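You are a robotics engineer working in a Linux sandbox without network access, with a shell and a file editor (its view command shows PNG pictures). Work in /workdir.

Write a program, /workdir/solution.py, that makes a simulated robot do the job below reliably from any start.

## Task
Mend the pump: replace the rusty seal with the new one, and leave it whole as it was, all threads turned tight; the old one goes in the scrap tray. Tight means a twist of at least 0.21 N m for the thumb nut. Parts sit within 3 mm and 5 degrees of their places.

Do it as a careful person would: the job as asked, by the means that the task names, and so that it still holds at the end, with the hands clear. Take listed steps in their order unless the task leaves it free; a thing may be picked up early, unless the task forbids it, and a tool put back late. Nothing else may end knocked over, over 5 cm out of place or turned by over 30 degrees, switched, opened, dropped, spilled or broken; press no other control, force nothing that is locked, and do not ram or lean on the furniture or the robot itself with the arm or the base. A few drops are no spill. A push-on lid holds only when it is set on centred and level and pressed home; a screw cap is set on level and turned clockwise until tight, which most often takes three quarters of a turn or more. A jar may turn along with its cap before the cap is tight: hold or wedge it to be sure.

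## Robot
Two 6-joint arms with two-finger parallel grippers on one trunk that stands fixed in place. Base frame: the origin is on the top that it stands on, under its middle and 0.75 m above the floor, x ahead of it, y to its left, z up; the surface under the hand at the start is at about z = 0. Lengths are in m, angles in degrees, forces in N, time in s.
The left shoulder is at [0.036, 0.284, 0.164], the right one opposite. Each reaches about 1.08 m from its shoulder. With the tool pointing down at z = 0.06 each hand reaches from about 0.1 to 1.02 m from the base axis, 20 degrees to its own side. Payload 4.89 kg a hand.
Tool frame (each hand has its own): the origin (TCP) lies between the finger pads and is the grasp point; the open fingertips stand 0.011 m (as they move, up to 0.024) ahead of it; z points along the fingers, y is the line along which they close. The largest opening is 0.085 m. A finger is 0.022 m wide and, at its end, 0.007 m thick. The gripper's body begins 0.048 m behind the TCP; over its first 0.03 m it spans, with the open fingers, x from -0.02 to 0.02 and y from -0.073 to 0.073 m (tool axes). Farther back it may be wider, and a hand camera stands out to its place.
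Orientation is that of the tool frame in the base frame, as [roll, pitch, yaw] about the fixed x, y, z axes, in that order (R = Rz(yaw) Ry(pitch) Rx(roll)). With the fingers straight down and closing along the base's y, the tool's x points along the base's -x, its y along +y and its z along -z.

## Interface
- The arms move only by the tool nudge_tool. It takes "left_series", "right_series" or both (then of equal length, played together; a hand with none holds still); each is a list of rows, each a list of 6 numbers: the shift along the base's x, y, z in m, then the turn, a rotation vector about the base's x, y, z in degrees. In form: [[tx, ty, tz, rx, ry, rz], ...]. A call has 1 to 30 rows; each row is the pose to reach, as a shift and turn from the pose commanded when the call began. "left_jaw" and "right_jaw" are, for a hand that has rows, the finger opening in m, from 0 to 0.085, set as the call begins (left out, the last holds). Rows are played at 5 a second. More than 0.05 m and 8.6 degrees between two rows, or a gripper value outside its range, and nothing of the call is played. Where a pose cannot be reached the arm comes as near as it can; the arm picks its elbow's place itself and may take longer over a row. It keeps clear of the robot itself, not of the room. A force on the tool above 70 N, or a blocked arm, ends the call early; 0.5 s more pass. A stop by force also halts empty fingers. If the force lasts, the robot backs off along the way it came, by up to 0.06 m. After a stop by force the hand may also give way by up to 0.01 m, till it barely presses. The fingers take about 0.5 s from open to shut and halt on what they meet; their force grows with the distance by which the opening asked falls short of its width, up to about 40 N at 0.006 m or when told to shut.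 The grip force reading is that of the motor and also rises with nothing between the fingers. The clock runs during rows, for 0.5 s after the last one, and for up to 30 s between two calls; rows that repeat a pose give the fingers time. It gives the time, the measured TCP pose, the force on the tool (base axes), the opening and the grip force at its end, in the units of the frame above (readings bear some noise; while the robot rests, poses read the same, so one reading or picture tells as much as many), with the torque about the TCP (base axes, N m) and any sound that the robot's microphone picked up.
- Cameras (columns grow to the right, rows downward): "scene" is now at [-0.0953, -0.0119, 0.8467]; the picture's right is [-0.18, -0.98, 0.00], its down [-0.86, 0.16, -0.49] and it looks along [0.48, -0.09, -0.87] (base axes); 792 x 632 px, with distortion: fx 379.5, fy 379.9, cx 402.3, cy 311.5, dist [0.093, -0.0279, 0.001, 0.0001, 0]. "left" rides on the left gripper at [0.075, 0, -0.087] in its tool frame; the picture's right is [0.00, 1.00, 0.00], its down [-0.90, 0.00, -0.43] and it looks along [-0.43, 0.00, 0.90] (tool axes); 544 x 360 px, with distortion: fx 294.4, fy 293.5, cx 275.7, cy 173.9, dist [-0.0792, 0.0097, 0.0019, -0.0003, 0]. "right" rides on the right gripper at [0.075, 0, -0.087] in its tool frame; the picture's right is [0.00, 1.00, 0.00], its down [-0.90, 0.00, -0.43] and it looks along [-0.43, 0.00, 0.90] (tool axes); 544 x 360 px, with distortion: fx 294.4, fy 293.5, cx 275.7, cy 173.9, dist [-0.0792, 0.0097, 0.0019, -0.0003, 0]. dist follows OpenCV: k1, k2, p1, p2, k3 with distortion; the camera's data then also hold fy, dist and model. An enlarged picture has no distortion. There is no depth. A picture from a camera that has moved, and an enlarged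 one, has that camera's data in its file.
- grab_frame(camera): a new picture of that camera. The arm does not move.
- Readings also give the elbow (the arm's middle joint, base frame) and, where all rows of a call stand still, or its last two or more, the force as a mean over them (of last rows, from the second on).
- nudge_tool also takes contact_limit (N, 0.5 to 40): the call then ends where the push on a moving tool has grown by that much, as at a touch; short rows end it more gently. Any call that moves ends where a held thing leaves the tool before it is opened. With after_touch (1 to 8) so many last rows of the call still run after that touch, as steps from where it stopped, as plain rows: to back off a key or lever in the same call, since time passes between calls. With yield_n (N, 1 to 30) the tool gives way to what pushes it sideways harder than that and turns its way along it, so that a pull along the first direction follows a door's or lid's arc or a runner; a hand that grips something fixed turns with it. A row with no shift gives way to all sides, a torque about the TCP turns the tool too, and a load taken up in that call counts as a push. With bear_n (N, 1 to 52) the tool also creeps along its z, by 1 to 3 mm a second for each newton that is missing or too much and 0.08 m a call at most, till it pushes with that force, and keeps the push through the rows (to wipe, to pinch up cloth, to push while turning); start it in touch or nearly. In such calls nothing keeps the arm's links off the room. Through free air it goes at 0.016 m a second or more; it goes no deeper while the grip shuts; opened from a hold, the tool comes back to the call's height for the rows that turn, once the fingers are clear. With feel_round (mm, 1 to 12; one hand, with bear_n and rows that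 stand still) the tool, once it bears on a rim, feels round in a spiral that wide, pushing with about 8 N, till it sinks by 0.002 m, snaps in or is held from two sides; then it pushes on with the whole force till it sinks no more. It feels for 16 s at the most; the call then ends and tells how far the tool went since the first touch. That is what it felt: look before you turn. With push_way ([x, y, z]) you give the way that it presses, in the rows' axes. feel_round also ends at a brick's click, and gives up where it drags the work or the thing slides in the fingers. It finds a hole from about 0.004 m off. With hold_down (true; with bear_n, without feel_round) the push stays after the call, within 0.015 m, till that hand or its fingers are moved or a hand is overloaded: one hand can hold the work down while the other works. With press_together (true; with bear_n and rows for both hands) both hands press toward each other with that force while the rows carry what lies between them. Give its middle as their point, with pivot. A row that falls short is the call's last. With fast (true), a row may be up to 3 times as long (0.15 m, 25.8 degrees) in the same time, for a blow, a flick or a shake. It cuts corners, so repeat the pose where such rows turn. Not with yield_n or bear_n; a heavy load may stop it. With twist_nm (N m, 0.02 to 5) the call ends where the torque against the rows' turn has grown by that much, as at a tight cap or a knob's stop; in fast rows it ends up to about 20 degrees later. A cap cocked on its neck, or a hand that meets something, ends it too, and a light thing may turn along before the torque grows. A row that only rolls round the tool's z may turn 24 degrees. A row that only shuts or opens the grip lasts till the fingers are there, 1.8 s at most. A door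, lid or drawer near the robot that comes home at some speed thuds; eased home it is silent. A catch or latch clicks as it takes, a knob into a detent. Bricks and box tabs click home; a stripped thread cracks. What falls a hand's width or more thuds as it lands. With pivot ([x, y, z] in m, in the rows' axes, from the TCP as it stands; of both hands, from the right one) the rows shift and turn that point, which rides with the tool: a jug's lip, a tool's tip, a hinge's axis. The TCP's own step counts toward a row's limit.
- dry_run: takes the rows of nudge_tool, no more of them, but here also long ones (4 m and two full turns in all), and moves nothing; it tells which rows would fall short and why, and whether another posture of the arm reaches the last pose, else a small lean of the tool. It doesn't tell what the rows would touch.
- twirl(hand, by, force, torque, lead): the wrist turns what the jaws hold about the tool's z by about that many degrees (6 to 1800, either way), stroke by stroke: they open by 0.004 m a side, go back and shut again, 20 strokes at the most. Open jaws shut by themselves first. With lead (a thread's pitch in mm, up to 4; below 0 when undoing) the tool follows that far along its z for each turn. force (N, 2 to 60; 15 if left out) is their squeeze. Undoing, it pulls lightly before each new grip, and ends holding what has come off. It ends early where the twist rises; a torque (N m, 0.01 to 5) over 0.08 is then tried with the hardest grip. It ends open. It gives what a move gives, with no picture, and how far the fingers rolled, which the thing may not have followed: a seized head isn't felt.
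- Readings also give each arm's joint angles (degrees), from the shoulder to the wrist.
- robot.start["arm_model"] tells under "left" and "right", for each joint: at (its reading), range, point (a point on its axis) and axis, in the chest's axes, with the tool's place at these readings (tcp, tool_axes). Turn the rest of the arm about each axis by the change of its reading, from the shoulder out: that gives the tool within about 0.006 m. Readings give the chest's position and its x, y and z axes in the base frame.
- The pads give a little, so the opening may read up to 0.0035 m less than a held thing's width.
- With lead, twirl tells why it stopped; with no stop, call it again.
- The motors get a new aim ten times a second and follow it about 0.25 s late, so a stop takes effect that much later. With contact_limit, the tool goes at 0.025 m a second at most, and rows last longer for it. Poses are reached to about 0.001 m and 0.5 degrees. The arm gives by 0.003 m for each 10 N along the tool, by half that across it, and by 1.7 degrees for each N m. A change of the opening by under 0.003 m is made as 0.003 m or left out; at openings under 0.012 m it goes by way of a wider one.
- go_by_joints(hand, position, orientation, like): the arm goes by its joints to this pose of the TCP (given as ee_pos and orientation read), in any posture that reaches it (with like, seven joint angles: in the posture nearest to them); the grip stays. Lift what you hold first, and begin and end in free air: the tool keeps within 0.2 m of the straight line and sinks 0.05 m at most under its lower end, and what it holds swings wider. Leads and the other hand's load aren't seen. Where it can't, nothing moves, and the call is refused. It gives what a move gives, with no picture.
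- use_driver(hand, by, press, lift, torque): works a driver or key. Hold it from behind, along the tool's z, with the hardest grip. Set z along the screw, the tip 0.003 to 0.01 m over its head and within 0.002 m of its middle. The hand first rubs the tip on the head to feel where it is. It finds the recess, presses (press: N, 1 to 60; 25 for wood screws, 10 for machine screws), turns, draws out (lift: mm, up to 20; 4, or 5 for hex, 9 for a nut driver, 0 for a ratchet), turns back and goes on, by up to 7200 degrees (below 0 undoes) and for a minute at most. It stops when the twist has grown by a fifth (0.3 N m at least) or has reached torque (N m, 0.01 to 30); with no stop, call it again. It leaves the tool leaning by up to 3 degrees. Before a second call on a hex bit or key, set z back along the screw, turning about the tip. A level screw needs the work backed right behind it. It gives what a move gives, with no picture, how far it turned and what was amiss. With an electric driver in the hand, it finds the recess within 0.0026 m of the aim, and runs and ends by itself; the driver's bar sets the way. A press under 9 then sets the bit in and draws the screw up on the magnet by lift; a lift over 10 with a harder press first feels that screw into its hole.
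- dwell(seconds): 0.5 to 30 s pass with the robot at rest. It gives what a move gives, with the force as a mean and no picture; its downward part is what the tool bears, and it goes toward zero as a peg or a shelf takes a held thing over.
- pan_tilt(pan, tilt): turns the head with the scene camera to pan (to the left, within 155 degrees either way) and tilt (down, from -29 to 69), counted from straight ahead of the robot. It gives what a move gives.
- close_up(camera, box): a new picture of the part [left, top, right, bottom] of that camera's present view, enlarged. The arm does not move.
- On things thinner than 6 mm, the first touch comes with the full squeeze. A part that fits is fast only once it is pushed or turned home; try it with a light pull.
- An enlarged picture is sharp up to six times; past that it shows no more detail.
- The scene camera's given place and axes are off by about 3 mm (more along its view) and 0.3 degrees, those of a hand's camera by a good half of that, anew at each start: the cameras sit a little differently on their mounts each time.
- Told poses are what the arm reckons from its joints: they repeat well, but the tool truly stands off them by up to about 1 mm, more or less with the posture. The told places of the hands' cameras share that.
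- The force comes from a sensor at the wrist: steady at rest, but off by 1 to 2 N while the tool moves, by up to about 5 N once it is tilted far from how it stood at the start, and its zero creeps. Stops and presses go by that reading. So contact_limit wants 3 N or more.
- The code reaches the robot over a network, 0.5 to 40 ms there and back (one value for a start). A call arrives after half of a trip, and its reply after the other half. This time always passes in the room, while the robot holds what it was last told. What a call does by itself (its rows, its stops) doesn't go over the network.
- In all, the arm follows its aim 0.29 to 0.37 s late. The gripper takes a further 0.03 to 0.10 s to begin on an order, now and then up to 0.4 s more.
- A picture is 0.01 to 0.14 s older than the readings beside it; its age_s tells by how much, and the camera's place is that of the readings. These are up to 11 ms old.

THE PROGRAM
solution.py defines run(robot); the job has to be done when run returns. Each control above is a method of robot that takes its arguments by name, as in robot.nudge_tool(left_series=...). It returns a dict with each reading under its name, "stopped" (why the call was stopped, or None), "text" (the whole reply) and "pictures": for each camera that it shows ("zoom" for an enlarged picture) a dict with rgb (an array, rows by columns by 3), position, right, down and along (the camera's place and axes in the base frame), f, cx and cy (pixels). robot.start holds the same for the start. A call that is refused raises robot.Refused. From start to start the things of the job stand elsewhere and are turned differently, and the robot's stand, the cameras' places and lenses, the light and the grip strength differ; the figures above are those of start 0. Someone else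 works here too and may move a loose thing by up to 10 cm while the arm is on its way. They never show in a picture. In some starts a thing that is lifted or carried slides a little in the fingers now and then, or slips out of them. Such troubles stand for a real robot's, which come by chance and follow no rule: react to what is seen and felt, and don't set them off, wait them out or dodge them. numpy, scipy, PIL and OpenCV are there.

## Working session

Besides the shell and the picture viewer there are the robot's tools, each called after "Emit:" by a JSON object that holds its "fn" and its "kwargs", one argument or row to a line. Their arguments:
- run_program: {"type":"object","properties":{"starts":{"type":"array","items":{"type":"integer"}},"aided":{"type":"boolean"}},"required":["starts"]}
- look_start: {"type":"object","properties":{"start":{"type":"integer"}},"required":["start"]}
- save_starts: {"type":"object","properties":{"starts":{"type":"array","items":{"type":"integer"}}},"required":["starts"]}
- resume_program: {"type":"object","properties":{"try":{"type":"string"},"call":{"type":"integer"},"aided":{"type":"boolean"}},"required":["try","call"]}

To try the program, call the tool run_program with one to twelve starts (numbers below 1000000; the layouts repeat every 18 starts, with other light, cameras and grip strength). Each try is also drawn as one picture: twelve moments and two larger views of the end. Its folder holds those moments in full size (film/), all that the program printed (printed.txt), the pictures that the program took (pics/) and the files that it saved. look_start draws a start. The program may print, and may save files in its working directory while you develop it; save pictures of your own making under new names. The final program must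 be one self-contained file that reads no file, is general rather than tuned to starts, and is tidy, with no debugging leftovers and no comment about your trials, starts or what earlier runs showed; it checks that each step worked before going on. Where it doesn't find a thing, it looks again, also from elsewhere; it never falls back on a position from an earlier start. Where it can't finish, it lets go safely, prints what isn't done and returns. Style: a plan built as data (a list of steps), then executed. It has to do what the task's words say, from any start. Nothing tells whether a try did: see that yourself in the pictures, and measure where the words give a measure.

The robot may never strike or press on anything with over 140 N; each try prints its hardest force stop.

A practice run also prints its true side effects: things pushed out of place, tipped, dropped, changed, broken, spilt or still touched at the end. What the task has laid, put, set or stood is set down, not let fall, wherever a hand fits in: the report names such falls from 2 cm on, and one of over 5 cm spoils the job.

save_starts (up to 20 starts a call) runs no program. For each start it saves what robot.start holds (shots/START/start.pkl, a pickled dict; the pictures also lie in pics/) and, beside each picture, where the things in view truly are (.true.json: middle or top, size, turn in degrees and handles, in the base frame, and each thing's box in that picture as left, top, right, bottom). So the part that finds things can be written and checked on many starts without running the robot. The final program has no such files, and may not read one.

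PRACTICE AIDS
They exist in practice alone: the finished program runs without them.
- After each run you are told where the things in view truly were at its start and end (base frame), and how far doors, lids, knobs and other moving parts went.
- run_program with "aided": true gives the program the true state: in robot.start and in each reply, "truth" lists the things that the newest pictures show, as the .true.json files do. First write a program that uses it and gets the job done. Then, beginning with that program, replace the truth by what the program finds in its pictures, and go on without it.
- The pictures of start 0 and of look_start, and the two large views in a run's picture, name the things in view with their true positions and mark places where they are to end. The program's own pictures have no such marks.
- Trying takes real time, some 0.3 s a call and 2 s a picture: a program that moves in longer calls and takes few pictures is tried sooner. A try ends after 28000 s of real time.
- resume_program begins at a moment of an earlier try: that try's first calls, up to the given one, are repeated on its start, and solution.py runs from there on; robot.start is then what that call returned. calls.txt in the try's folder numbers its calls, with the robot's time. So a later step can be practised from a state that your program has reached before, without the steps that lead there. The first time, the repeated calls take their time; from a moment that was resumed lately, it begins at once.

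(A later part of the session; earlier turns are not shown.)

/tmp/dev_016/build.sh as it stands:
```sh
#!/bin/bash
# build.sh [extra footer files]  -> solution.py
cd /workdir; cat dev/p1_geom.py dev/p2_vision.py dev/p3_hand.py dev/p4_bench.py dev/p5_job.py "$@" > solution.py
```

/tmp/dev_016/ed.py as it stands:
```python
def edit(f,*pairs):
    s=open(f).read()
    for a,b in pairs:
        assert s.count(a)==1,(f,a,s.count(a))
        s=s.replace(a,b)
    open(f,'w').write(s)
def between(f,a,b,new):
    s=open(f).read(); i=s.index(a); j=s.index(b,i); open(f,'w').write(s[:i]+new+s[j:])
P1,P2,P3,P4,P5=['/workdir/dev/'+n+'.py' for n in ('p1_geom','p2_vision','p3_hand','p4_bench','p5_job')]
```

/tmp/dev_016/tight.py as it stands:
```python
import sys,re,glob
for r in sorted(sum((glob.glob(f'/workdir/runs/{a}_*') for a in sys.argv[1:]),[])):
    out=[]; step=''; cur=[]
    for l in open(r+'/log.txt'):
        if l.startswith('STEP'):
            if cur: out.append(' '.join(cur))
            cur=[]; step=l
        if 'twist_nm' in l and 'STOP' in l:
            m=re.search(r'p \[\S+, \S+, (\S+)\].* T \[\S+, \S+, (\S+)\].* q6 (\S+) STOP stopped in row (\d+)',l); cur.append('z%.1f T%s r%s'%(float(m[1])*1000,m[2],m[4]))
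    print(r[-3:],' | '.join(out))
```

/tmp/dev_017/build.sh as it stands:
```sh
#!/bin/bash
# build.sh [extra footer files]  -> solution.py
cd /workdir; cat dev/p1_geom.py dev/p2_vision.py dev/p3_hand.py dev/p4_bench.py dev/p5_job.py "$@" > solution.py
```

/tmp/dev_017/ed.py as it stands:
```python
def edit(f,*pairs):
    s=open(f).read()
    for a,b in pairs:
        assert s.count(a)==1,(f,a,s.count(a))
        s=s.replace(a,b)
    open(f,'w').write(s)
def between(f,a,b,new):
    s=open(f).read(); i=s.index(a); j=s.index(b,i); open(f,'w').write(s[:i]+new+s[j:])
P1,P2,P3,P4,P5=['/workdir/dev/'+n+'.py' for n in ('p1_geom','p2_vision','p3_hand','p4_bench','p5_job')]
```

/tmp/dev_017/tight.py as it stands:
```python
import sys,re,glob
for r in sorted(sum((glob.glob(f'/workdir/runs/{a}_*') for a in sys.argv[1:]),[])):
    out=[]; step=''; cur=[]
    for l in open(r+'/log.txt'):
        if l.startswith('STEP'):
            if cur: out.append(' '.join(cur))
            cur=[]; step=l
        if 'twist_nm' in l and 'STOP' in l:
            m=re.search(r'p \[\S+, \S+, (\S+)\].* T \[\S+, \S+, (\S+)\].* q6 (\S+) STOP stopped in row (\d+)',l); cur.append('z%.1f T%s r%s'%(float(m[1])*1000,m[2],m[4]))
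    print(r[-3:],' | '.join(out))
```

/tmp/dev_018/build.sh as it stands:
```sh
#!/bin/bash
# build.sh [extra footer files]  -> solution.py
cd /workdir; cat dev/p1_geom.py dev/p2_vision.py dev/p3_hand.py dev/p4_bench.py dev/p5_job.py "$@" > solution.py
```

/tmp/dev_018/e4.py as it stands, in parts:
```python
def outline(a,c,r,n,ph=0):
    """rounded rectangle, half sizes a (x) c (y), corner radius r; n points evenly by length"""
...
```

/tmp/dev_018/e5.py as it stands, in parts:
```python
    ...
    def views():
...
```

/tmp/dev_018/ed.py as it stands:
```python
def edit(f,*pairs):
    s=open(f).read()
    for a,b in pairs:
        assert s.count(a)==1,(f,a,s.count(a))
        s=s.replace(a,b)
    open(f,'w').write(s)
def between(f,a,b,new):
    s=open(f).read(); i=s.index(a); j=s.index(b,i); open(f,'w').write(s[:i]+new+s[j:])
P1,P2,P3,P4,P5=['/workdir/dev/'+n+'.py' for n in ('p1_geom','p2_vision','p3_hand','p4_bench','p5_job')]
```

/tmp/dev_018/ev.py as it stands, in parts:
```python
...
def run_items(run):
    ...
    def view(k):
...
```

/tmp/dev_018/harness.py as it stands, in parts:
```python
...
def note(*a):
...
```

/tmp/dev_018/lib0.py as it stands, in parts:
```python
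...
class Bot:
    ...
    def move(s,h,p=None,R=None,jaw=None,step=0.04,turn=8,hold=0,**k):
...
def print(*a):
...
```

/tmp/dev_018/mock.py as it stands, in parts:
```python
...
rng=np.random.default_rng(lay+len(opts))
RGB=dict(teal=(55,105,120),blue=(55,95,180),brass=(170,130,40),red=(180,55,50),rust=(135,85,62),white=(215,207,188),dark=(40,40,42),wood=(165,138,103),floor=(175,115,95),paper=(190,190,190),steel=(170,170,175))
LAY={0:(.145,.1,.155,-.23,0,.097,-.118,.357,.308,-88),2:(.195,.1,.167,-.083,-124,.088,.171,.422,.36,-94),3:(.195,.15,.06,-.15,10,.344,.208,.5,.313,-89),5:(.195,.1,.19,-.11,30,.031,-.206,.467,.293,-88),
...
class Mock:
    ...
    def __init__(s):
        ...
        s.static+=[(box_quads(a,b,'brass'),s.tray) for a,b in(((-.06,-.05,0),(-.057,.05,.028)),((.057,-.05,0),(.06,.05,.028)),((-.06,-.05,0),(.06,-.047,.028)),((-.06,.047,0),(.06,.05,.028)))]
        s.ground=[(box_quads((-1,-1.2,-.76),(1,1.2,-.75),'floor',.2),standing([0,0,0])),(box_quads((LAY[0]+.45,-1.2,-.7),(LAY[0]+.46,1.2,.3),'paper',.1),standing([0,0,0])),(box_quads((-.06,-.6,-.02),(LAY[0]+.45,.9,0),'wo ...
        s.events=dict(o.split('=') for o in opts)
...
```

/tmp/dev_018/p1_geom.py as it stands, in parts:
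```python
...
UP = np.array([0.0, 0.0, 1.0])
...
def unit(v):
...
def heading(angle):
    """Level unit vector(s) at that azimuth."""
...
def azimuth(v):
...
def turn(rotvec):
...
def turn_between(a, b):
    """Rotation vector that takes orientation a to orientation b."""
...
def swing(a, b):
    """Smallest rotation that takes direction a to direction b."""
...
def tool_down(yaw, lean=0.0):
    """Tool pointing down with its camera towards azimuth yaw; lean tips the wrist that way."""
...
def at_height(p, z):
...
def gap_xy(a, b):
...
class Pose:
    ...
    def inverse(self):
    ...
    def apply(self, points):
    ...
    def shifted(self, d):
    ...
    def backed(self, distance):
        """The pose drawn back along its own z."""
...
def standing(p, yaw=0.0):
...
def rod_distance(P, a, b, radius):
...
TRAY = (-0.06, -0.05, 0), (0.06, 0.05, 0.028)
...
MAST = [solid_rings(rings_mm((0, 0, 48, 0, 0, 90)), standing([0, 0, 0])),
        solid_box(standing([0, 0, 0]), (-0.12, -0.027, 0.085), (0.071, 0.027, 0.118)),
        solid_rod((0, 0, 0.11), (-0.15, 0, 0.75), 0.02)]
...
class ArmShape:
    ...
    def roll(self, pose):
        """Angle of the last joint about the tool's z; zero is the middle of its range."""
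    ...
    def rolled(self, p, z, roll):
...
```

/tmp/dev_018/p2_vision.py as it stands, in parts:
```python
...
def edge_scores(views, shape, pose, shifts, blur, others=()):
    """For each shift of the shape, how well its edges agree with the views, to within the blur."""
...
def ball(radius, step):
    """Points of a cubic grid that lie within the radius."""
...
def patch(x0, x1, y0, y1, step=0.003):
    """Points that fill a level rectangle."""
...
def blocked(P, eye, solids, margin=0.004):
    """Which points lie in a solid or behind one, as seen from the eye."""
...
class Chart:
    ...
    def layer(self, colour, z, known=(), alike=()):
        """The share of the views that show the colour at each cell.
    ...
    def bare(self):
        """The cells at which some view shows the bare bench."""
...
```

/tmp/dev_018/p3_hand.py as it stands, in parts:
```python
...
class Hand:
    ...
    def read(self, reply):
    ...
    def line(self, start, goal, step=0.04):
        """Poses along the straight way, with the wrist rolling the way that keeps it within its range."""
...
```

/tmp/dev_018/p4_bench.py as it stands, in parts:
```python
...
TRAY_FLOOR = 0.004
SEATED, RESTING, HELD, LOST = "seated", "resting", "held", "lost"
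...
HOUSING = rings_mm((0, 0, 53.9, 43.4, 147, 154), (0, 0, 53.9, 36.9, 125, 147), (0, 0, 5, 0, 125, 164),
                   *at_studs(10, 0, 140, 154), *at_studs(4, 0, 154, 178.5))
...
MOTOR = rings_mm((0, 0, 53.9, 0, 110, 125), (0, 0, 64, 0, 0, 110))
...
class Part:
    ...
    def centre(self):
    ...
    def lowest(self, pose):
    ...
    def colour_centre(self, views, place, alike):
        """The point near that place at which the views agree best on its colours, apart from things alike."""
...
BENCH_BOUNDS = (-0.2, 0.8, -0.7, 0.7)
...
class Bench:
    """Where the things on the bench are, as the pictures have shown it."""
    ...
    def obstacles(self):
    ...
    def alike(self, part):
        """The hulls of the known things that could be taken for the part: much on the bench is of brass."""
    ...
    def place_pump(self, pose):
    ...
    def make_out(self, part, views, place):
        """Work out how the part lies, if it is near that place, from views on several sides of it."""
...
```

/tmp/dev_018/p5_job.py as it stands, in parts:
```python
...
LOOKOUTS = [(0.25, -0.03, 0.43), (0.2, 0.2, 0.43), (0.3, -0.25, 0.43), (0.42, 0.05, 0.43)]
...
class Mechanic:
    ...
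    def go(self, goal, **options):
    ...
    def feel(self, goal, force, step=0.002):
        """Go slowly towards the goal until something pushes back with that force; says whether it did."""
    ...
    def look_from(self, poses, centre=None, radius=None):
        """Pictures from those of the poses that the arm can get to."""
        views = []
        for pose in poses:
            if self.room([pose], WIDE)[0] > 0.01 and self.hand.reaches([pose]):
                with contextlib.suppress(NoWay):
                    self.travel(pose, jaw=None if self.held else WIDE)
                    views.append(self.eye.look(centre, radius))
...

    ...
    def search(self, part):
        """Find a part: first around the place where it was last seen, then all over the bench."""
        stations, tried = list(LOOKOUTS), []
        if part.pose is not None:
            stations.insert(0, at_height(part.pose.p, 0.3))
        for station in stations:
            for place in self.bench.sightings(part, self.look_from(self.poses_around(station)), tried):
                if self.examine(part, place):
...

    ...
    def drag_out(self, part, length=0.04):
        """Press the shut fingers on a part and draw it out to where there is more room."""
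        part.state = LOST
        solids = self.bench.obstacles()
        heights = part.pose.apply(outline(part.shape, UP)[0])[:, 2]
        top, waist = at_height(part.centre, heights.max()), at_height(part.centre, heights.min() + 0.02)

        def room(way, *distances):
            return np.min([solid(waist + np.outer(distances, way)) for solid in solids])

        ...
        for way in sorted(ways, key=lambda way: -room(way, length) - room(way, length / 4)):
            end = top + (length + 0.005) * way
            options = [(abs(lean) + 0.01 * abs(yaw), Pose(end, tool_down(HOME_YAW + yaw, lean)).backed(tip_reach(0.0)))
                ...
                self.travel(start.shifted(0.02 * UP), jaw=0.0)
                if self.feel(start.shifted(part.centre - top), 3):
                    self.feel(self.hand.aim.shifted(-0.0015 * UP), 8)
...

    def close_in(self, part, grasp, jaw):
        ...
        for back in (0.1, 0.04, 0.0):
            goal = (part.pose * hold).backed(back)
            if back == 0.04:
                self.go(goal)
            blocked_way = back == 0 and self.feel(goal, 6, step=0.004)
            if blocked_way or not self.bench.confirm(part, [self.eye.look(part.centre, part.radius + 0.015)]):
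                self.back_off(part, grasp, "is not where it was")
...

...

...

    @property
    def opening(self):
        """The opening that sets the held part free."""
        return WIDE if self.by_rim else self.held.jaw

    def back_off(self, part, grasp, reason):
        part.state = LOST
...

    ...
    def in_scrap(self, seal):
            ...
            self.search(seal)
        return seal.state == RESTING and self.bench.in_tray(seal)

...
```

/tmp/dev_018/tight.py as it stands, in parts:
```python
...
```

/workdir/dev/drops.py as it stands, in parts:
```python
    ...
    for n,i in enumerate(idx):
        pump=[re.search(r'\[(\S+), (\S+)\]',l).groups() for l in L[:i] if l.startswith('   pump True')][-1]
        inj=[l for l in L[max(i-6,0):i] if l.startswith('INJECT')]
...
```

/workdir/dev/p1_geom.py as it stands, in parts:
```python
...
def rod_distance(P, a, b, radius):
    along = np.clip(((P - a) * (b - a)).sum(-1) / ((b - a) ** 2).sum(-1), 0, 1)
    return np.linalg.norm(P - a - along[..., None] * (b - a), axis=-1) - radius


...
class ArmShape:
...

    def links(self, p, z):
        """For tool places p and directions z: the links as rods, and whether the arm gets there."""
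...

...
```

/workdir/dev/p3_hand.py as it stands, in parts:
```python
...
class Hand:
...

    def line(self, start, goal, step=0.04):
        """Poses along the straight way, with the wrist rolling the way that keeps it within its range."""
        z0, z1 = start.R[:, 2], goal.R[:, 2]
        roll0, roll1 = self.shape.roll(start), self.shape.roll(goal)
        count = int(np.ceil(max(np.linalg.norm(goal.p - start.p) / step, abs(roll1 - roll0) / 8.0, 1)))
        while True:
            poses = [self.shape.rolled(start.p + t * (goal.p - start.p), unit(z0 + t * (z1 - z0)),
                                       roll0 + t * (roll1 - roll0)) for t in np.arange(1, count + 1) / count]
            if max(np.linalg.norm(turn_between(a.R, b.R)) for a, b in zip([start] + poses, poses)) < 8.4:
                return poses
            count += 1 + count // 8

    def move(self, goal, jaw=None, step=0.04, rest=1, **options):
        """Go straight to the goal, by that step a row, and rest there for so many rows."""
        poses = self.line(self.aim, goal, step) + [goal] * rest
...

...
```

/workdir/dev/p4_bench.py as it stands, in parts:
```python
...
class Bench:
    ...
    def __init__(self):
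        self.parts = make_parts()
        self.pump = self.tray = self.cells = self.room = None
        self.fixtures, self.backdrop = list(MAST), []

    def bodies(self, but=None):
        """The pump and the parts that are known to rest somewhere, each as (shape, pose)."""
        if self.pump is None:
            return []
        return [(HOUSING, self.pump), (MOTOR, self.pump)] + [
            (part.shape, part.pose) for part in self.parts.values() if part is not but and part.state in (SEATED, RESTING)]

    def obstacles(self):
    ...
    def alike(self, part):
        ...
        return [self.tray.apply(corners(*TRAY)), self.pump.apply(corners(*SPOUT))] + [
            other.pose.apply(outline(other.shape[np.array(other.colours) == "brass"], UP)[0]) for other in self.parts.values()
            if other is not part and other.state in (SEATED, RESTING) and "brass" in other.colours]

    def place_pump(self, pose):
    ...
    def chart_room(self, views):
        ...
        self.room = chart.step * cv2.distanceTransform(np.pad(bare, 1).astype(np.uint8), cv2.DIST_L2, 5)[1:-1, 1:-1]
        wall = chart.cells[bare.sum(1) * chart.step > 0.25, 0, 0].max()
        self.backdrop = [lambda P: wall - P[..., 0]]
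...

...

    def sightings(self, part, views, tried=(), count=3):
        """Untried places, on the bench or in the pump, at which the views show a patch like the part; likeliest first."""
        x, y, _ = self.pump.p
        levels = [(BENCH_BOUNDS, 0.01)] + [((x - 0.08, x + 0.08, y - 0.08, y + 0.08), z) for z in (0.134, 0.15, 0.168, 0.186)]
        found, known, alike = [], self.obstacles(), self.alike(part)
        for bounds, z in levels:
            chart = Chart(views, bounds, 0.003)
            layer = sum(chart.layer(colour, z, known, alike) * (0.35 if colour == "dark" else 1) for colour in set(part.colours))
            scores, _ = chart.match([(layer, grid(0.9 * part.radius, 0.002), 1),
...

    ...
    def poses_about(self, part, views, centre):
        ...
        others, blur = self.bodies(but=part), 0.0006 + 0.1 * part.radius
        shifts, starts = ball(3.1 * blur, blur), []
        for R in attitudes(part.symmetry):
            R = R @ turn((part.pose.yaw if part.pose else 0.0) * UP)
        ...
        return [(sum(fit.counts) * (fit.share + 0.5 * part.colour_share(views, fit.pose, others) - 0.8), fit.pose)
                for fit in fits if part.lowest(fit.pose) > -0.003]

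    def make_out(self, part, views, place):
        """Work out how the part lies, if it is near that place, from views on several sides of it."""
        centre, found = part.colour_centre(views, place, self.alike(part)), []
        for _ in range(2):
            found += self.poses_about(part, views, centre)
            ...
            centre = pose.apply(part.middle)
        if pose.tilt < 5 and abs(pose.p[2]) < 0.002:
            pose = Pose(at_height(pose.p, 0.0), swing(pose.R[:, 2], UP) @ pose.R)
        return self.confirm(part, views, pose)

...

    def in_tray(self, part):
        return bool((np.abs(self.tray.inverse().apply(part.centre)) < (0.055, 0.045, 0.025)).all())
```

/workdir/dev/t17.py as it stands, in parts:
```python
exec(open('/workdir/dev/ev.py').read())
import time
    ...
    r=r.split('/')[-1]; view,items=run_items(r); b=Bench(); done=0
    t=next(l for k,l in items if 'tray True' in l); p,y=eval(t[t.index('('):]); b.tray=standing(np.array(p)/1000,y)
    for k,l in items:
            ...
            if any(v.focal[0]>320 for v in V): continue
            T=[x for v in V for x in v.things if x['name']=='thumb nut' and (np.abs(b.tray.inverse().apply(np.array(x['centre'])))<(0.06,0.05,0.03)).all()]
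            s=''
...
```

```bash
cd /workdir; cat > /tmp/e.py <<'E'
exec(open('/workdir/dev/ed.py').read())
edit(P1,
("along = np.clip(((P - a) * (b - a)).sum(-1) / ((b - a) ** 2).sum(-1), 0, 1)","along = np.clip(((P - a) * (b - a)).sum(-1) / (((b - a) ** 2).sum(-1) + 1e-12), 0, 1)"),
('''    def links(self, p, z):''','''    def between(self, a, b, t):
        """The point that far on the way from a to b: a straight way, or an arc where that would cross the arm's foot."""
        ends, straight = np.array([at_height(p - self.base, 0.0) for p in (a, b)]), a + t * (b - a)
        radii = np.linalg.norm(ends, axis=1)
        if rod_distance(np.zeros(3), *ends, 0.0) > min(radii.min() - 0.02, 0.22):
            return straight
        return at_height(self.base + np.interp(t, (0, 1), radii) * heading(np.interp(t, (0, 1), azimuth(ends))), straight[2])

    def links(self, p, z):'''))
between(P3,"    def line(self, start, goal, step=0.04):","    def move(",'''    def line(self, start, goal, step=0.04):
        """Poses along the way to the goal, with the wrist rolling the way that keeps it within its range."""
        shape, z0, z1 = self.shape, start.R[:, 2], goal.R[:, 2]
        roll0, roll1 = shape.roll(start), shape.roll(goal)
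        count = int(np.ceil(max(np.linalg.norm(goal.p - start.p) / step, abs(roll1 - roll0) / 8.0, 1)))
        while True:
            poses = [shape.rolled(shape.between(start.p, goal.p, t), unit(z0 + t * (z1 - z0)), roll0 + t * (roll1 - roll0))
                     for t in np.arange(1, count + 1) / count]
            if all(np.linalg.norm(turn_between(a.R, b.R)) < 8.4 and np.linalg.norm(b.p - a.p) < 1.01 * step
                   for a, b in zip([start] + poses, poses)):
                return poses
            count += 1 + count // 8

''')
edit(P4,
('''        self.pump = self.tray = self.cells = self.room = None
        self.fixtures, self.backdrop = list(MAST), []
''','''        self.pump = self.tray = self.cells = self.room = None
        self.bounds, self.fixtures, self.backdrop = BENCH_BOUNDS, list(MAST), []

    def known(self, but=None):
        """The parts that are known to rest somewhere."""
        return [part for part in self.parts.values() if part is not but and part.state in (SEATED, RESTING)]
'''),
('''        return [(HOUSING, self.pump), (MOTOR, self.pump)] + [
            (part.shape, part.pose) for part in self.parts.values() if part is not but and part.state in (SEATED, RESTING)]
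''','''        return [(HOUSING, self.pump), (MOTOR, self.pump)] + [(part.shape, part.pose) for part in self.known(but)]
'''),
('''            other.pose.apply(outline(other.shape[np.array(other.colours) == "brass"], UP)[0]) for other in self.parts.values()
            if other is not part and other.state in (SEATED, RESTING) and "brass" in other.colours]
''','''            other.pose.apply(outline(other.shape[np.array(other.colours) == "brass"], UP)[0])
            for other in self.known(but=part) if "brass" in other.colours]
'''),
('''        wall = chart.cells[bare.sum(1)''','''        inner = chart.cells[self.room > 0.03]
        self.bounds = tuple(np.c_[inner.min(0) - 0.022, inner.max(0) + 0.022][:2].ravel())
        wall = chart.cells[bare.sum(1)'''),
('''        levels = [(BENCH_BOUNDS, 0.01)]''','''        levels = [(self.bounds, 0.01)]'''),
('''        found, known, alike = [], self.obstacles(), self.alike(part)
''','''        found, known, alike = list(self.outlines_in_tray(part, views)), self.obstacles(), self.alike(part)
'''),
('''    def sightings(self''','''    def outlines_in_tray(self, part, views):
        """A brass part shows on the brass tray by its edges alone. Yields (score, place) where they agree with the views."""
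        x, y = np.array(TRAY[1][:2]) - part.radius
        places = self.tray.apply(patch(-x, x, -y, y, 0.002).reshape(-1, 3)) if part.all_brass else []
        places = [p for p in places if all(gap_xy(p, other.centre) > 0.015 for other in self.known(but=part))]
        for R in (np.eye(3), turn([180.0, 0, 0]), *turn(90 * heading(np.arange(0.0, 360.0, 30.0)))) if places else ():
            pose = Pose(self.tray.p - R @ part.middle, R)
            pose = pose.shifted((TRAY_FLOOR - part.lowest(pose)) * UP)
            scores = edge_scores(views, part.shape, pose, places - self.tray.p, 0.0015)
            if scores.max() > 0.5:
                yield scores.max(), at_height(places[scores.argmax()], pose.apply(part.middle)[2])

    def sightings(self'''),
('''    @property
    def height(self):''','''    @property
    def all_brass(self):
        return set(self.colours) == {"brass"}

    @property
    def height(self):'''),
('''                for fit in fits if part.lowest(fit.pose) > -0.003]
''','''                for fit in fits if part.lowest(fit.pose) > -0.003
                and all(np.linalg.norm(fit.pose.apply(part.middle) - twin) > 0.008 for twin in twins)]
'''),
('''        shifts, starts = ball(3.1 * blur, blur), []
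''','''        twins = [other.centre for other in self.known(but=part) if other.small and part.small]
        shifts, starts = ball(3.1 * blur, blur), []
'''),
('''        centre, found = part.colour_centre(views, place, self.alike(part)), []
''','''        centre = place if part.all_brass and self.in_tray(place) else part.colour_centre(views, place, self.alike(part))
        found = []
'''),
('''    def in_tray(self, part):
        return bool((np.abs(self.tray.inverse().apply(part.centre))''','''    def in_tray(self, p):
        return bool((np.abs(self.tray.inverse().apply(p))'''))
edit(P5,
("self.bench.in_tray(seal)","self.bench.in_tray(seal.centre)"),
('''        views = []
        for side in (180.0, 300.0, 60.0):
            options = [(abs(aside) / 5 + abs(lean - 20) / 4 + 80 * back, Pose(place, tool_down(side + aside, lean)).backed(back))
                       for aside in (0, -25, 25, -50, 50) for lean in (20, 0, -15) for back in (0.11, 0.17, 0.24, 0.31)]
''','''        views, solids = [], self.bench.obstacles()
        for side in (180.0, 300.0, 60.0):
            options = [(abs(aside) / 5 + abs(lean - 20) / 4 + 80 * back, Pose(place, tool_down(side + aside, lean)).backed(back))
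                       for aside in (0, -25, 25, -50, 50) for lean in (20, 0, -15) for back in (0.11, 0.17, 0.24, 0.31)]
            options = [(cost + 30 * blocked(place[None] + 0.005 * UP, (pose * self.eye.seat).p, solids, 0.0)[0], pose)
                       for cost, pose in options]
'''),
('''        """Find a part: first around the place where it was last seen, then all over the bench."""
        stations, tried = list(LOOKOUTS), []
        if part.pose is not None:
            stations.insert(0, at_height(part.pose.p, 0.3))
        for station in stations:
''','''        """Find a part: first around the place where it was last seen, then in the tray, then all over the bench."""
        tried = []
        for station in [at_height(pose.p, 0.3) for pose in (part.pose, self.bench.tray) if pose] + LOOKOUTS:
'''),
('''        """Press the shut fingers on a part and draw it out to where there is more room."""
''','''        """Press the shut fingers on a part and draw it to where there is more room; a large one on its head is toppled."""
'''),
('''        top, waist = at_height(part.centre, heights.max()), at_height(part.centre, heights.min() + 0.02)
''','''        top, waist = at_height(part.centre, heights.max()), at_height(part.centre, heights.min() + 0.02)
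        topple = part.pose.tilt > 170 and not part.small
        off_centre, depth = (0.8 * part.shape[0, 2], part.height - 0.006) if topple else (0.005, top[2] - part.centre[2])
'''),
("end = top + (length + 0.005) * way","end = top + (length + off_centre) * way"),
("if self.feel(start.shifted(part.centre - top), 3):","if self.feel(start.shifted(-depth * UP), 4):"),
('''            goal = (part.pose * hold).backed(back)
            if back == 0.04:
                self.go(goal)
            blocked_way = back == 0 and self.feel(goal, 6, step=0.004)
''','''            blocked_way = back < 0.1 and self.feel((part.pose * hold).backed(back), 6, step=0.004)
'''))
E
python /tmp/e.py; grep -n "def close_in" -A14 dev/p5_job.py; sed -n 1,40p dev/t15.py
```

```text
263:    def close_in(self, part, grasp, jaw):
264-        """Bring the open fingers about the part, looking on the way whether it is still there."""
265-        hold = part.pose.inverse() * grasp
266-        self.travel(grasp.backed(0.1), jaw=jaw)
267-        for back in (0.1, 0.04, 0.0):
268-            blocked_way = back < 0.1 and self.feel((part.pose * hold).backed(back), 6, step=0.004)
269-            if blocked_way or not self.bench.confirm(part, [self.eye.look(part.centre, part.radius + 0.015)]):
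270-                self.back_off(part, grasp, "is not where it was")
271-        if np.linalg.norm((part.pose * hold).p - self.hand.aim.p) > 0.001:
272-            self.go(part.pose * hold)
273-
274-    def grasp(self, part):
275-        """Shut the fingers on the part and note how it sits in them."""
276-        pose, jaw, span = self.best_grasp(part)
277-        self.close_in(part, pose, jaw)
# can fallen parts be grasped?
import pickle,time,sys
for n in ('p1_geom','p2_vision','p3_hand','p4_bench','p5_job'): exec(open(f'/workdir/dev/{n}.py').read())
class R:
    Refused=KeyError; start=pickle.load(open('/workdir/shots/0/start.pkl','rb'))
    def dry_run(s,**k): return {}
rng=np.random.default_rng(0)
def setup(off,px=0.195,py=0.1):
    m=Mechanic(R()); b=m.bench; b.place_pump(standing([px,py,0])); b.tray=standing([0.21,-0.23,0],90)
    for n in off: b.parts[n].state=LOST
    return m
def put(q,xy,z,tilt):
    Rm=turn(tilt*heading(rng.uniform(0,360))); q.pose=Pose(np.r_[xy,0]-Rm@q.middle,Rm); q.pose=q.pose.shifted((z-q.lowest(q.pose))*UP); q.state=RESTING
def attempt(m,q):
    t=time.time()
    try: g,j=m.best_grasp(q); l=(g.inverse()*q.pose); return '%s/%d/%d'%('w' if j==q.jaw else 'n',180-g.tilt,1000*l.apply(q.shape[q.handle,4:].mean()*UP)[0])+('f' if abs(l.R[1,2])>.7 else '')
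    except Trouble: return 'X(%.0fs)'%(time.time()-t)
allp=['nut 1','nut 2','nut 3','cover','diffuser','shaft cap','impeller','rusty seal']
for name,off,z,rs in (('rusty seal',allp,0.125,(0.018,0.021,0.0238)),('shaft cap',allp[:6],0.149,(0.0215,0.027,0.033))):
  for tilt in (0,90,180):
    for r in rs:
        out=[]
        for a in (0,100,200,290):
            m=setup(off); q=m.bench.parts[name]; put(q,m.bench.pump.p[:2]+r*heading(a)[:2],z,tilt); out.append(attempt(m,q))
        print(name,tilt,r,*out)
```

```bash
cd /workdir; cat > /tmp/e.py <<'E'
exec(open('/workdir/dev/ed.py').read())
edit(P4,
('''        places = self.tray.apply(patch(-x, x, -y, y, 0.002).reshape(-1, 3)) if part.all_brass else []
        places = [p for p in places if all(gap_xy(p, other.centre) > 0.015 for other in self.known(but=part))]
        for R in (np.eye(3), turn([180.0, 0, 0]), *turn(90 * heading(np.arange(0.0, 360.0, 30.0)))) if places else ():
''','''        taken = [other.centre for other in self.known(but=part)]
        places = np.array([p for p in self.tray.apply(patch(-x, x, -y, y, 0.002).reshape(-1, 3))
                           if all(gap_xy(p, centre) > 0.015 for centre in taken)])
        for R in (np.eye(3), turn([180.0, 0, 0]), *turn(90 * heading(np.arange(0.0, 360.0, 30.0)))):
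'''),
('''        found, known, alike = list(self.outlines_in_tray(part, views)), self.obstacles(), self.alike(part)
''','''        found = list(self.outlines_in_tray(part, views)) if part.all_brass else []
        solids, alike = self.obstacles(), self.alike(part)
'''),
("chart.layer(colour, z, known, alike)","chart.layer(colour, z, solids, alike)"))
E
python /tmp/e.py; cat > dev/t18.py <<'E'
exec(open('/workdir/dev/ev.py').read())
for r in (502,503,504,507,508,509):
    r='018_start%d'%r; view,items=run_items(r); b=Bench()
    t=next(l for k,l in items if 'tray True' in l); p,y=eval(t[t.index('('):]); b.tray=standing(np.array(p)/1000,y)
    l=[l for k,l in items if 'pump True' in l and k<16][-1]; m=re.search(r'\[(\S+), (\S+)\] yaw (\S+)',l); b.place_pump(standing([float(m[1])/1e3,float(m[2])/1e3,0],float(m[3])))
    q=b.parts['nut 1']; q.state=LOST; V=[view(i) for i in range(16,20)]; b.bounds=(-0.04,0.63,-0.54,0.69)
    S=b.sightings(q,V); ok=b.make_out(q,V,S[0]); T=[x['centre'] for v in V for x in v.things if x['name']=='thumb nut' and x['centre'][2]<0.05]
    print(r,[(s*1000).round() for s in S],ok,(q.pose.p*1000).round(1),round(q.pose.tilt,1),T[0])
E
python dev/t18.py; python dev/t16.py wedge; python dev/t16.py big | grep cover
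```

```text
018_start502 [array([ 176., -240.,   12.])] True [ 176.8 -239.9    5.2] 3.5 [0.176, -0.241, 0.012]
018_start503 [array([ 174., -274.,   12.])] True [ 169.9 -275.4    1.4] 14.6 [0.173, -0.273, 0.012]
018_start504 [array([ 127., -194.,   12.]), array([ 187., -166.,   10.]), array([ 532., -265.,   10.])] True [ 124.1 -195.2    4.5] 8.8 [0.126, -0.195, 0.012]
018_start507 [array([  57., -157.,   12.])] True [  58.1 -160.4    4.1] 10.9 [0.058, -0.157, 0.012]
018_start508 [array([ 172., -262.,   12.])] True [ 170.2 -262.4    2.5] 12.0 [0.174, -0.261, 0.012]
018_start509 [array([260., -95.,  12.])] True [261.1 -95.6   3.2] 5.1 [0.262, -0.094, 0.012]
nut 1 | 0 | mast | 27/41 lean 10->10 | 27/41 lean 20->20 | 27/41 lean 30->30 | 27/41 lean 50->50 | shove(3s) | 27/41 lean 30->30 | 27/41 lean 30->30
nut 1 | 0 | motor | shove(4s) | 27/41 lean 30->30 | 27/41 lean 20->20 | 27/41 lean 30->30 | 27/41 lean 20->20 | 27/41 lean 20->20
nut 1 | 0 | tray | shove(3s) | 27/41 lean 10->10 | 27/41 lean 10->10 | 27/32 lean 30->30
nut 1 | 90 | mast | 27/41 lean 10->40 | 16/41 lean 10->4 | 16/41 lean 30->1 | X(4s) | shove(3s) | 16/41 lean 30->4 | 16/21 lean 40->5
nut 1 | 90 | motor | X(5s) | 16/41 lean 40->5 | 16/41 lean 40->2 | 16/41 lean 30->1 | shove(2s) | 27/41 lean 40->50
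nut 1 | 90 | tray | 27/41 lean 42->50 | shove(3s) | 27/32 lean 40->50 | 16/41 lean 10->5
cover 135.7 32/46 lean 66->60 tilt 10 (1s) | 7/85 lean 66->60 tilt 30 (8s) | 7/85 lean 53->60 tilt 30 (14s) |
cover 180 shove(6s) shove(5s) shove(6s)
cover 90 32/46 lean 71->20 tilt 0 (0s) | 7/85 lean 45->60 tilt 30 (4s) | 7/85 lean 15->60 tilt 30 (5s) |
```

```bash
cd /workdir; cat > /tmp/e.py <<'E'
exec(open('/workdir/dev/ed.py').read())
edit(P4,
('''        if pose.tilt < 5 and abs(pose.p[2]) < 0.002:
            pose = Pose(at_height(pose.p, 0.0), swing(pose.R[:, 2], UP) @ pose.R)
''','''        floor, tilt_error, height_error = (TRAY_FLOOR, 15.0, 0.003) if self.in_tray(centre) else (0.0, 5.0, 0.002)
        if pose.tilt < tilt_error and abs(pose.p[2] - floor) < height_error:
            pose = Pose(at_height(centre, floor), swing(pose.R[:, 2], UP) @ pose.R)
'''))
E
python /tmp/e.py; python dev/t18.py; (timeout 560 python dev/mock.py 5 "drop:nut 1:1=0.2,-0.1,0,0" > /tmp/m5.txt 2>&1 &  timeout 560 python dev/mock.py 4 "drop:nut 2:1=0.1,-0.58,0,0" > /tmp/m4.txt 2>&1; wait); cat /tmp/m5.txt /tmp/m4.txt | cut -c1-600
```

```text
018_start502 [array([ 176., -240.,   12.])] True [ 176.3 -240.5    4. ] 0.0 [0.176, -0.241, 0.012]
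018_start503 [array([ 174., -274.,   12.])] True [ 173.7 -274.2    4. ] 0.0 [0.173, -0.273, 0.012]
018_start504 [array([ 127., -194.,   12.]), array([ 187., -166.,   10.]), array([ 532., -265.,   10.])] True [ 126.2 -194.6    4. ] 0.0 [0.126, -0.195, 0.012]
018_start507 [array([  57., -157.,   12.])] True [  57.5 -157.7    4. ] 0.0 [0.058, -0.157, 0.012]
018_start508 [array([ 172., -262.,   12.])] True [ 173.3 -261.5    4. ] 0.0 [0.174, -0.261, 0.012]
018_start509 [array([260., -95.,  12.])] True [261.1 -94.4   4. ] 0.0 [0.262, -0.094, 0.012]
screw nut 1 tight: the nut 1 slipped out of the fingers
screw nut 1 tight: the nut 1 was not found
meError('dev: same trouble thrice')
                            ^^^^^^^^^^^^^^^^^^^^^^^^^^^^^^^^^^^^^^^^^^^^^^
RuntimeError: dev: same trouble thrice

sim 978 s, real 91 s, 198 pictures unused {}
rusty seal [-5.0, -210.0, -121.0] False | new seal [0.0, -0.0, 0.0] False | impeller [-0.0, 0.0, 0.0] False | shaft cap [0.0, 0.0, 0.0] True | diffuser [-0.1, 0.1, 0.0] False | cover [-0.1, 0.1, 0.0] False | nut 1 [-57.0, -200.0, -157.0] False | nut 2 [158.0, -299.7, -161.0] False | nut 3 [230.0, -208.3, -161.0] False
screw nut 2 tight: the nut 2 slipped out of the fingers
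The pump is mended.
sim 1198 s, real 87 s, 179 pictures unused {}
rusty seal [15.0, -330.0, -121.0] False | new seal [0.0, 0.0, 0.0] False | impeller [0.0, 0.0, 0.0] False | shaft cap [0.0, 0.0, 0.0] True | diffuser [-0.1, -0.0, 0.0] False | cover [-0.1, -0.0, 0.0] False | nut 1 [-0.0, 0.0, 0.0] True | nut 2 [0.0, 0.0, 0.0] True | nut 3 [-0.1, -0.1, 0.0] True
```

```bash
cd /workdir; sed -n '/MOCK drop/,$p' /tmp/mock5/log.txt | grep -E "picture|sightings|confirm|PRINT" | head -24 | cut -c1-150
```

```text
PRINT screw nut 1 tight: the nut 1 slipped out of the fingers
  #611 picture 121 close_up {'camera': 'right', 'box': [110, 45, 442, 265]}
  #615 picture 122 close_up {'camera': 'right', 'box': [110, 45, 442, 265]}
  #620 picture 123 grab_frame {'camera': 'right'}
  #624 picture 124 grab_frame {'camera': 'right'}
  #628 picture 125 grab_frame {'camera': 'right'}
  #632 picture 126 grab_frame {'camera': 'right'}
   sightings nut 1 []
  #636 picture 127 grab_frame {'camera': 'right'}
  #640 picture 128 grab_frame {'camera': 'right'}
  #644 picture 129 grab_frame {'camera': 'right'}
  #648 picture 130 grab_frame {'camera': 'right'}
   sightings nut 1 []
  #653 picture 131 grab_frame {'camera': 'right'}
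  #657 picture 132 grab_frame {'camera': 'right'}
  #661 picture 133 grab_frame {'camera': 'right'}
  #665 picture 134 grab_frame {'camera': 'right'}
   sightings nut 1 []
  #669 picture 135 grab_frame {'camera': 'right'}
  #673 picture 136 grab_frame {'camera': 'right'}
  #677 picture 137 grab_frame {'camera': 'right'}
  #681 picture 138 grab_frame {'camera': 'right'}
   sightings nut 1 []
  #685 picture 139 grab_frame {'camera': 'right'}
```

```bash
cd /workdir; python dev/mont.py 2 /tmp/mock5/127.png /tmp/mock5/128.png /tmp/mock5/129.png /tmp/mock5/130.png
```

```text
(no output)
```

View /workdir/v/a.png

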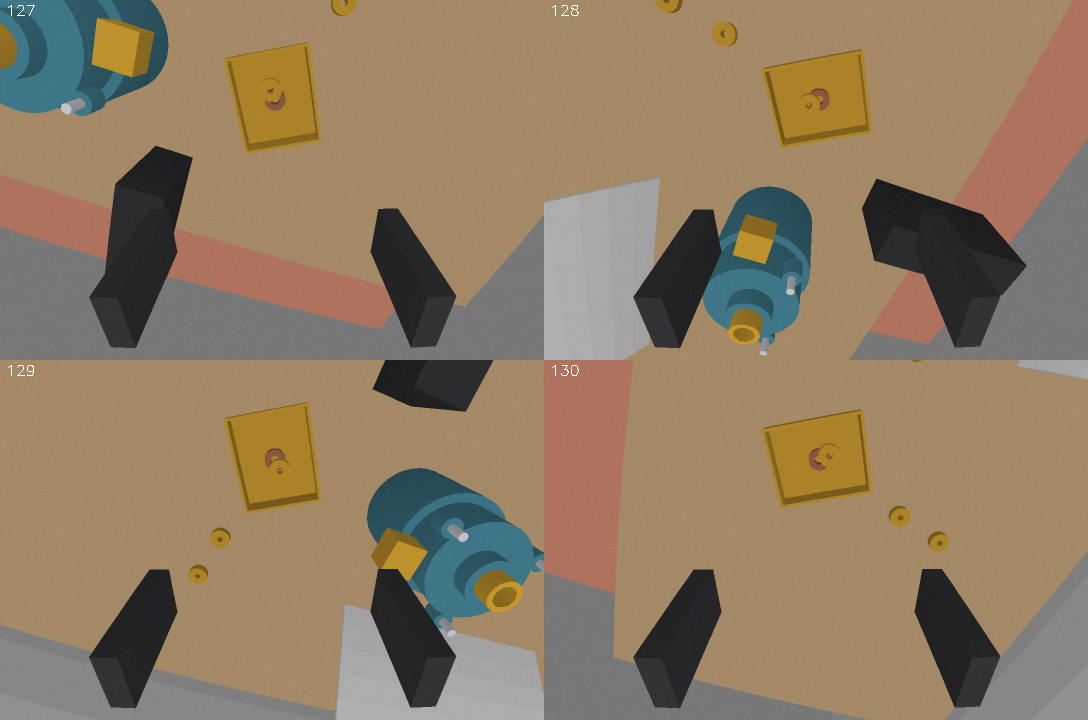

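```bash
cd /workdir; sed -i "s/(box_quads((-.06,-.05,0),(.06,.05,.004),'brass'),s.tray)/(box_quads((-.06,-.05,0),(.06,.05,.004),'tray'),s.tray)/; s/^RGB=dict(/RGB=dict(tray=(135,103,32),/" dev/mock.py; (timeout 560 python dev/mock.py 5 "drop:nut 1:1=0.22,-0.093,0,0" > /tmp/m5.txt 2>&1 &  timeout 560 python dev/mock.py 2 "drop:nut 2:1=0.18,-0.055,0,180" "drop:impeller:1=0.3,0.05,0,0" > /tmp/m4.txt 2>&1; wait); cat /tmp/m5.txt /tmp/m4.txt | cut -c1-400
```

```text
screw nut 1 tight: the nut 1 slipped out of the fingers
screw nut 1 tight: the nut 1 was not found
meError('dev: same trouble thrice')
                            ^^^^^^^^^^^^^^^^^^^^^^^^^^^^^^^^^^^^^^^^^^^^^^
RuntimeError: dev: same trouble thrice

sim 978 s, real 95 s, 198 pictures unused {}
rusty seal [-5.0, -210.0, -121.0] False | new seal [0.0, 0.0, 0.0] False | impeller [0.0, 0.0, 0.0] False | shaft cap [0.0, -0.0, 0.0] True | diffuser [-0.0, 0.0, 0.0] False | cover [-0.0, 0.1, 0.0] False | nut 1 [-37.0, -193.0, -157.0] False | nut 2 [158.0, -299.7, -161.0] False | nut 3 [230.0, -208.3, -161.0] False
take out the impeller: the impeller slipped out of the fingers
screw nut 2 tight: the nut 2 slipped out of the fingers
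screw nut 2 tight: the nut 2 was not found
meError('dev: same trouble thrice')
                            ^^^^^^^^^^^^^^^^^^^^^^^^^^^^^^^^^^^^^^^^^^^^^^
RuntimeError: dev: same trouble thrice

sim 1140 s, real 107 s, 221 pictures unused {}
rusty seal [-29.0, -182.1, -121.0] False | new seal [-0.0, -0.0, 0.0] False | impeller [-0.0, 0.0, 0.0] False | shaft cap [-0.0, 0.0, 0.0] True | diffuser [-0.1, -0.0, 0.0] False | cover [-0.1, 0.1, 0.0] False | nut 1 [-0.0, 0.1, 0.0] True | nut 2 [16.0, -208.7, -141.3] False | nut 3 [230.0, -208.3, -161.0] False
```

```bash
cd /workdir; sed -n '/MOCK drop/,$p' /tmp/mock5/log.txt | grep -E "sightings|confirm|PRINT" | head -8 | cut -c1-150; sed -i 's/^                yield scores.max(), at_height(places/                yield scores.max(), at_height(places/' dev/p4_bench.py; cat > /tmp/dbg.py <<'E'
_ot=Bench.outlines_in_tray
_es=edge_scores
def _ot2(s,part,views):
    global edge_scores
    got=[]
    def es(*a,**k):
        r=_es(*a,**k); got.append(round(float(r.max()),2)); return r
    edge_scores=es
    r=list(_ot(s,part,views)); edge_scores=_es; note('   tray scores',got); return r
Bench.outlines_in_tray=_ot2
E
cp /tmp/dbg.py dev/dbg.py; INJ=dbg timeout 560 python dev/mock.py 5 "drop:nut 1:1=0.22,-0.093,0,0" > /tmp/m5.txt 2>&1; grep "tray scores" /tmp/mock5/log.txt | head -4;  python dev/mont.py 2 /tmp/mock5/127.png /tmp/mock5/128.png
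```

```text
PRINT screw nut 1 tight: the nut 1 slipped out of the fingers
   sightings nut 1 []
   sightings nut 1 []
   sightings nut 1 []
   sightings nut 1 []
   sightings nut 1 []
   sightings nut 1 []
PRINT screw nut 1 tight: the nut 1 was not found
   tray scores [0.45, 0.28, 0.28, 0.28, 0.33, 0.37, 0.34, 0.34, 0.32, 0.31, 0.28, 0.28, 0.31, 0.3]
   tray scores [0.48, 0.28, 0.28, 0.27, 0.29, 0.28, 0.27, 0.29, 0.28, 0.27, 0.28, 0.28, 0.27, 0.28]
   tray scores [0.42, 0.26, 0.24, 0.24, 0.26, 0.25, 0.25, 0.26, 0.24, 0.24, 0.24, 0.24, 0.24, 0.25]
   tray scores [0.39, 0.3, 0.34, 0.31, 0.28, 0.28, 0.31, 0.29, 0.32, 0.32, 0.31, 0.27, 0.28, 0.33]
```

View /workdir/v/a.png

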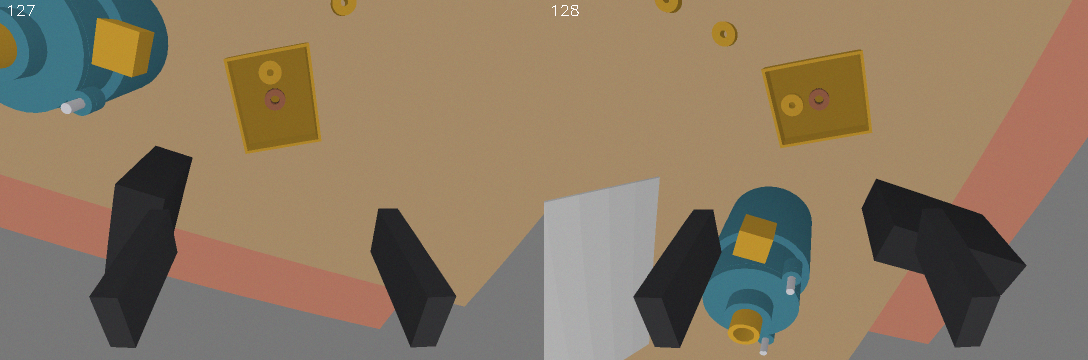

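```bash
cd /workdir; cat > /tmp/e.py <<'E'
exec(open('/workdir/dev/ed.py').read())
edit(P4,
('''            if scores.max() > 0.5:
                yield scores.max(), at''','''            if scores.max() > 0.42:
                yield scores.max() - 0.3, at'''))
E
python /tmp/e.py; rm dev/dbg.py; (timeout 560 python dev/mock.py 5 "drop:nut 1:1=0.22,-0.093,0,0" > /tmp/m5.txt 2>&1 &  timeout 560 python dev/mock.py 2 "drop:nut 2:1=0.18,-0.055,0,180" "drop:impeller:1=0.3,0.05,0,0" > /tmp/m4.txt 2>&1; wait); cat /tmp/m5.txt /tmp/m4.txt | cut -c1-400;  sed -n '/MOCK drop/,$p' /tmp/mock4/log.txt | grep -E "chose|confirm|PRINT" | head -8 | cut -c1-150
```

```text
screw nut 1 tight: the nut 1 slipped out of the fingers
The pump is mended.
sim 1114 s, real 72 s, 162 pictures unused {}
rusty seal [-5.0, -210.0, -121.0] False | new seal [0.0, 0.0, 0.0] False | impeller [0.0, 0.0, 0.0] False | shaft cap [0.0, -0.0, 0.0] True | diffuser [-0.0, 0.0, 0.0] False | cover [-0.0, 0.1, 0.0] False | nut 1 [-0.0, 0.0, 0.0] True | nut 2 [-0.1, 0.1, 0.0] True | nut 3 [-0.0, 0.0, 0.0] True
take out the impeller: the impeller slipped out of the fingers
screw nut 2 tight: the nut 2 slipped out of the fingers
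The pump is mended.
sim 1246 s, real 98 s, 193 pictures unused {}
rusty seal [-29.0, -182.1, -121.0] False | new seal [-0.0, -0.0, 0.0] False | impeller [-0.0, 0.0, 0.0] False | shaft cap [-0.0, 0.0, 0.0] True | diffuser [-0.1, -0.0, 0.0] False | cover [-0.1, 0.1, 0.0] False | nut 1 [-0.0, 0.1, 0.0] True | nut 2 [0.0, 0.1, 0.0] True | nut 3 [-0.1, -0.0, 0.0] True
PRINT screw nut 2 tight: the nut 2 slipped out of the fingers
   chose [116.4, -268.6, 113.4] yaw 155 lean 20 dry 163
   chose [136.3, -259.8, 116.3] yaw -60 lean 15 dry 166
   chose [169.3, -251.9, 113.4] yaw 60 lean 20 dry 169
   confirm nut 2 False [157.9, -277.4, 7.5] tilt 45.9 yaw 116.5 share 0.23 n 337 col 0.87 TRUE [0.394, -0.162, 0.0079] tilt 0 yaw 107
   chose [128.0, -578.5, 116.3] yaw 180 lean 15 dry 188
   chose [118.3, -611.1, 113.4] yaw -60 lean 20 dry 191
   chose [85.3, -603.2, 116.3] yaw 60 lean 15 dry 194
```

```bash
cd /workdir; bash dev/build.sh; python - <<'E'
import ast,re
s=open('/workdir/solution.py').read(); t=ast.parse(s)
names=[n.name for n in ast.walk(t) if isinstance(n,(ast.FunctionDef,ast.ClassDef))]
names+=[x.id for n in t.body if isinstance(n,ast.Assign) for tg in n.targets for x in ast.walk(tg) if isinstance(x,ast.Name)]
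for n in sorted(set(names)):
    if len(re.findall(r'\b'+n+r'\b',s))<2: print('unused',n)
for f in ast.walk(t):
    if isinstance(f,ast.FunctionDef):
        st={x.id for x in ast.walk(f) if isinstance(x,ast.Name) and isinstance(x.ctx,ast.Store)}|{a.arg for a in f.args.args}
        ld={x.id for x in ast.walk(f) if isinstance(x,ast.Name) and isinstance(x.ctx,ast.Load)}
        u=st-ld-{'_','self'}
        if u: print(f.name,u)
print(len(s.split('\n')),max(len(l) for l in s.split('\n')), sum(len(l)>130 for l in s.split('\n')))
for i,l in enumerate(s.split('\n')):
    if len(l)>130: print(i,l)
E
grep -n -i "start\b\|trial\|run \|debug\|todo" solution.py | cut -c1-150; python dev/tight.py 016 | tail -14; cat runs/016_start300/printed.txt | tail
```

```text
unused __mul__
match {'score'}
1698 137 4
818             for r, z, normal in ((radius, (low + high) / 2, (high - low) * out), (face, low, -wide * UP), (face, high, wide * UP)):
1185         if part and not (found and bench.confirm(part, views, slack=(0.001, 0.001, 0.002, 2.0, 2.0, 1.0)) and bench.is_home(part)):
1263             yield high - low, WIDE, [(plate + (radius - 0.008) * out, across, -out, 0.007) for out in around for across in (axis, -axis)]
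1279                     yield cost + 10000 * abs(aside), Pose(point + aside * x, np.stack([x, y, z], 1)).backed(tip_reach(span) - depth)
199:    def __init__(self, start, side):
201:        self.base = at_height(start["arm_model"][side]["point"][0], self.SHOULDER_Z)
599:        self.shape = ArmShape(robot.start, side)
600:        self.read(robot.start)
654:    def line(self, start, goal, step=0.04):
656:        shape, z0, z1 = self.shape, start.R[:, 2], goal.R[:, 2]
657:        roll0, roll1 = shape.roll(start), shape.roll(goal)
658:        count = int(np.ceil(max(np.linalg.norm(goal.p - start.p) / step, abs(roll1 - roll0) / 8.0, 1)))
660:            poses = [shape.rolled(shape.between(start.p, goal.p, t), unit(z0 + t * (z1 - z0)), roll0 + t * (roll1 - roll0))
663:                   for a, b in zip([start] + poses, poses)):
698:        self.lens = View(hand.robot.start["pictures"][hand.side], self.mount, self.mount, 0.0)
1019:                for _, pose in sorted(starts, key=lambda start: -start[0])[:25]]
1064:TIGHT = 0.3                             # N m: a nut is tight when it bears this twist from the start of a stroke
1081:        """After a move: is the part still in the fingers, and did the move run to its end?"""
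1310:                start = self.choose(options, 0.0, lambda pose: pose.shifted(-length * way)).shifted(-length * way)
1311:                self.travel(start.shifted(0.02 * UP), jaw=0.0)
1312:                if self.feel(start.shifted(-depth * UP), 4):
1533:        start, height = hand.aim, hand.pose.p[2]
1534:        hand.move(start.shifted(pull * UP), rest=2)
1537:        hand.move(start, rest=0)
1549:            start, force = hand.aim, hand.force[2]
1551:                hand.move(start.shifted(pull * UP), rest=2)
1553:                if force - hand.force[2] < 4 or hand.pose.p[2] > start.p[2] + 0.003:
1556:                self.go(start, step=0.002)
300 z187.5 T-0.27 r18 z187.0 T-0.13 r3 | z188.0 T-0.33 r17 z187.8 T-0.38 r4 | z187.7 T-0.35 r19 z187.5 T-0.1 r3
301 z187.8 T-0.35 r19 z186.9 T-0.14 r3 | z186.6 T-0.27 r21 z186.4 T-0.34 r3 | z187.3 T-0.41 r18 z186.4 T-0.48 r4
302 z187.7 T-0.32 r19 z186.9 T-0.21 r3 | z187.9 T-0.34 r17 z187.9 T-0.34 r4 | z187.2 T-0.41 r19 z187.7 T-0.24 r3
303 z186.8 T-0.29 r19 z186.5 T-0.18 r3 | z187.2 T-0.33 r17 z186.7 T-0.39 r4 | z186.6 T-0.27 r18 z186.3 T-0.12 r3
304 z187.5 T-0.31 r19 z187.3 T-0.15 r3 | z188.1 T-0.39 r19 z187.8 T-0.2 r3 | z187.8 T-0.28 r18 z186.4 T-0.3 r4
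305 z187.1 T-0.3 r19 z186.3 T-0.17 r3 | z187.4 T-0.13 r19 z186.7 T-0.42 r4 | z186.7 T-0.05 r18 z186.4 T-0.32 r5
306 z188.0 T-0.26 r19 z188.0 T-0.28 r5 | z187.7 T-0.4 r17 z187.1 T-0.45 r4 | z187.9 T-0.35 r17 z187.8 T-0.43 r4
307 z187.7 T-0.41 r24 z186.8 T-0.16 r3 | z187.7 T-0.26 r19 z186.8 T-0.04 r3 | z187.9 T-0.32 r18 z187.6 T-0.21 r3
308 z188.0 T-0.37 r20 z187.7 T-0.26 r3 | z187.8 T-0.38 r17 z187.2 T-0.38 r4 | z187.6 T-0.17 r18 z186.5 T-0.18 r4
309 z188.1 T-0.27 r18 z188.2 T-0.15 r3 | z186.8 T-0.36 r17 z186.3 T-0.42 r4 | z187.8 T-0.35 r19 z187.3 T-0.19 r3
310 z187.3 T-0.34 r19 z187.5 T-0.14 r3 | z187.3 T-0.34 r17 z186.8 T-0.4 r4 | z188.1 T-0.31 r19 z187.1 T-0.27 r3
311 z188.0 T-0.28 r18 z187.7 T-0.29 r4 | z188.2 T-0.37 r17 z188.1 T-0.43 r4 | z187.3 T-0.38 r19 z187.6 T-0.22 r3
take out the impeller: the impeller slipped out of the fingers
screw nut 1 tight: the nut 1 slipped out of the fingers
The pump is mended.
```

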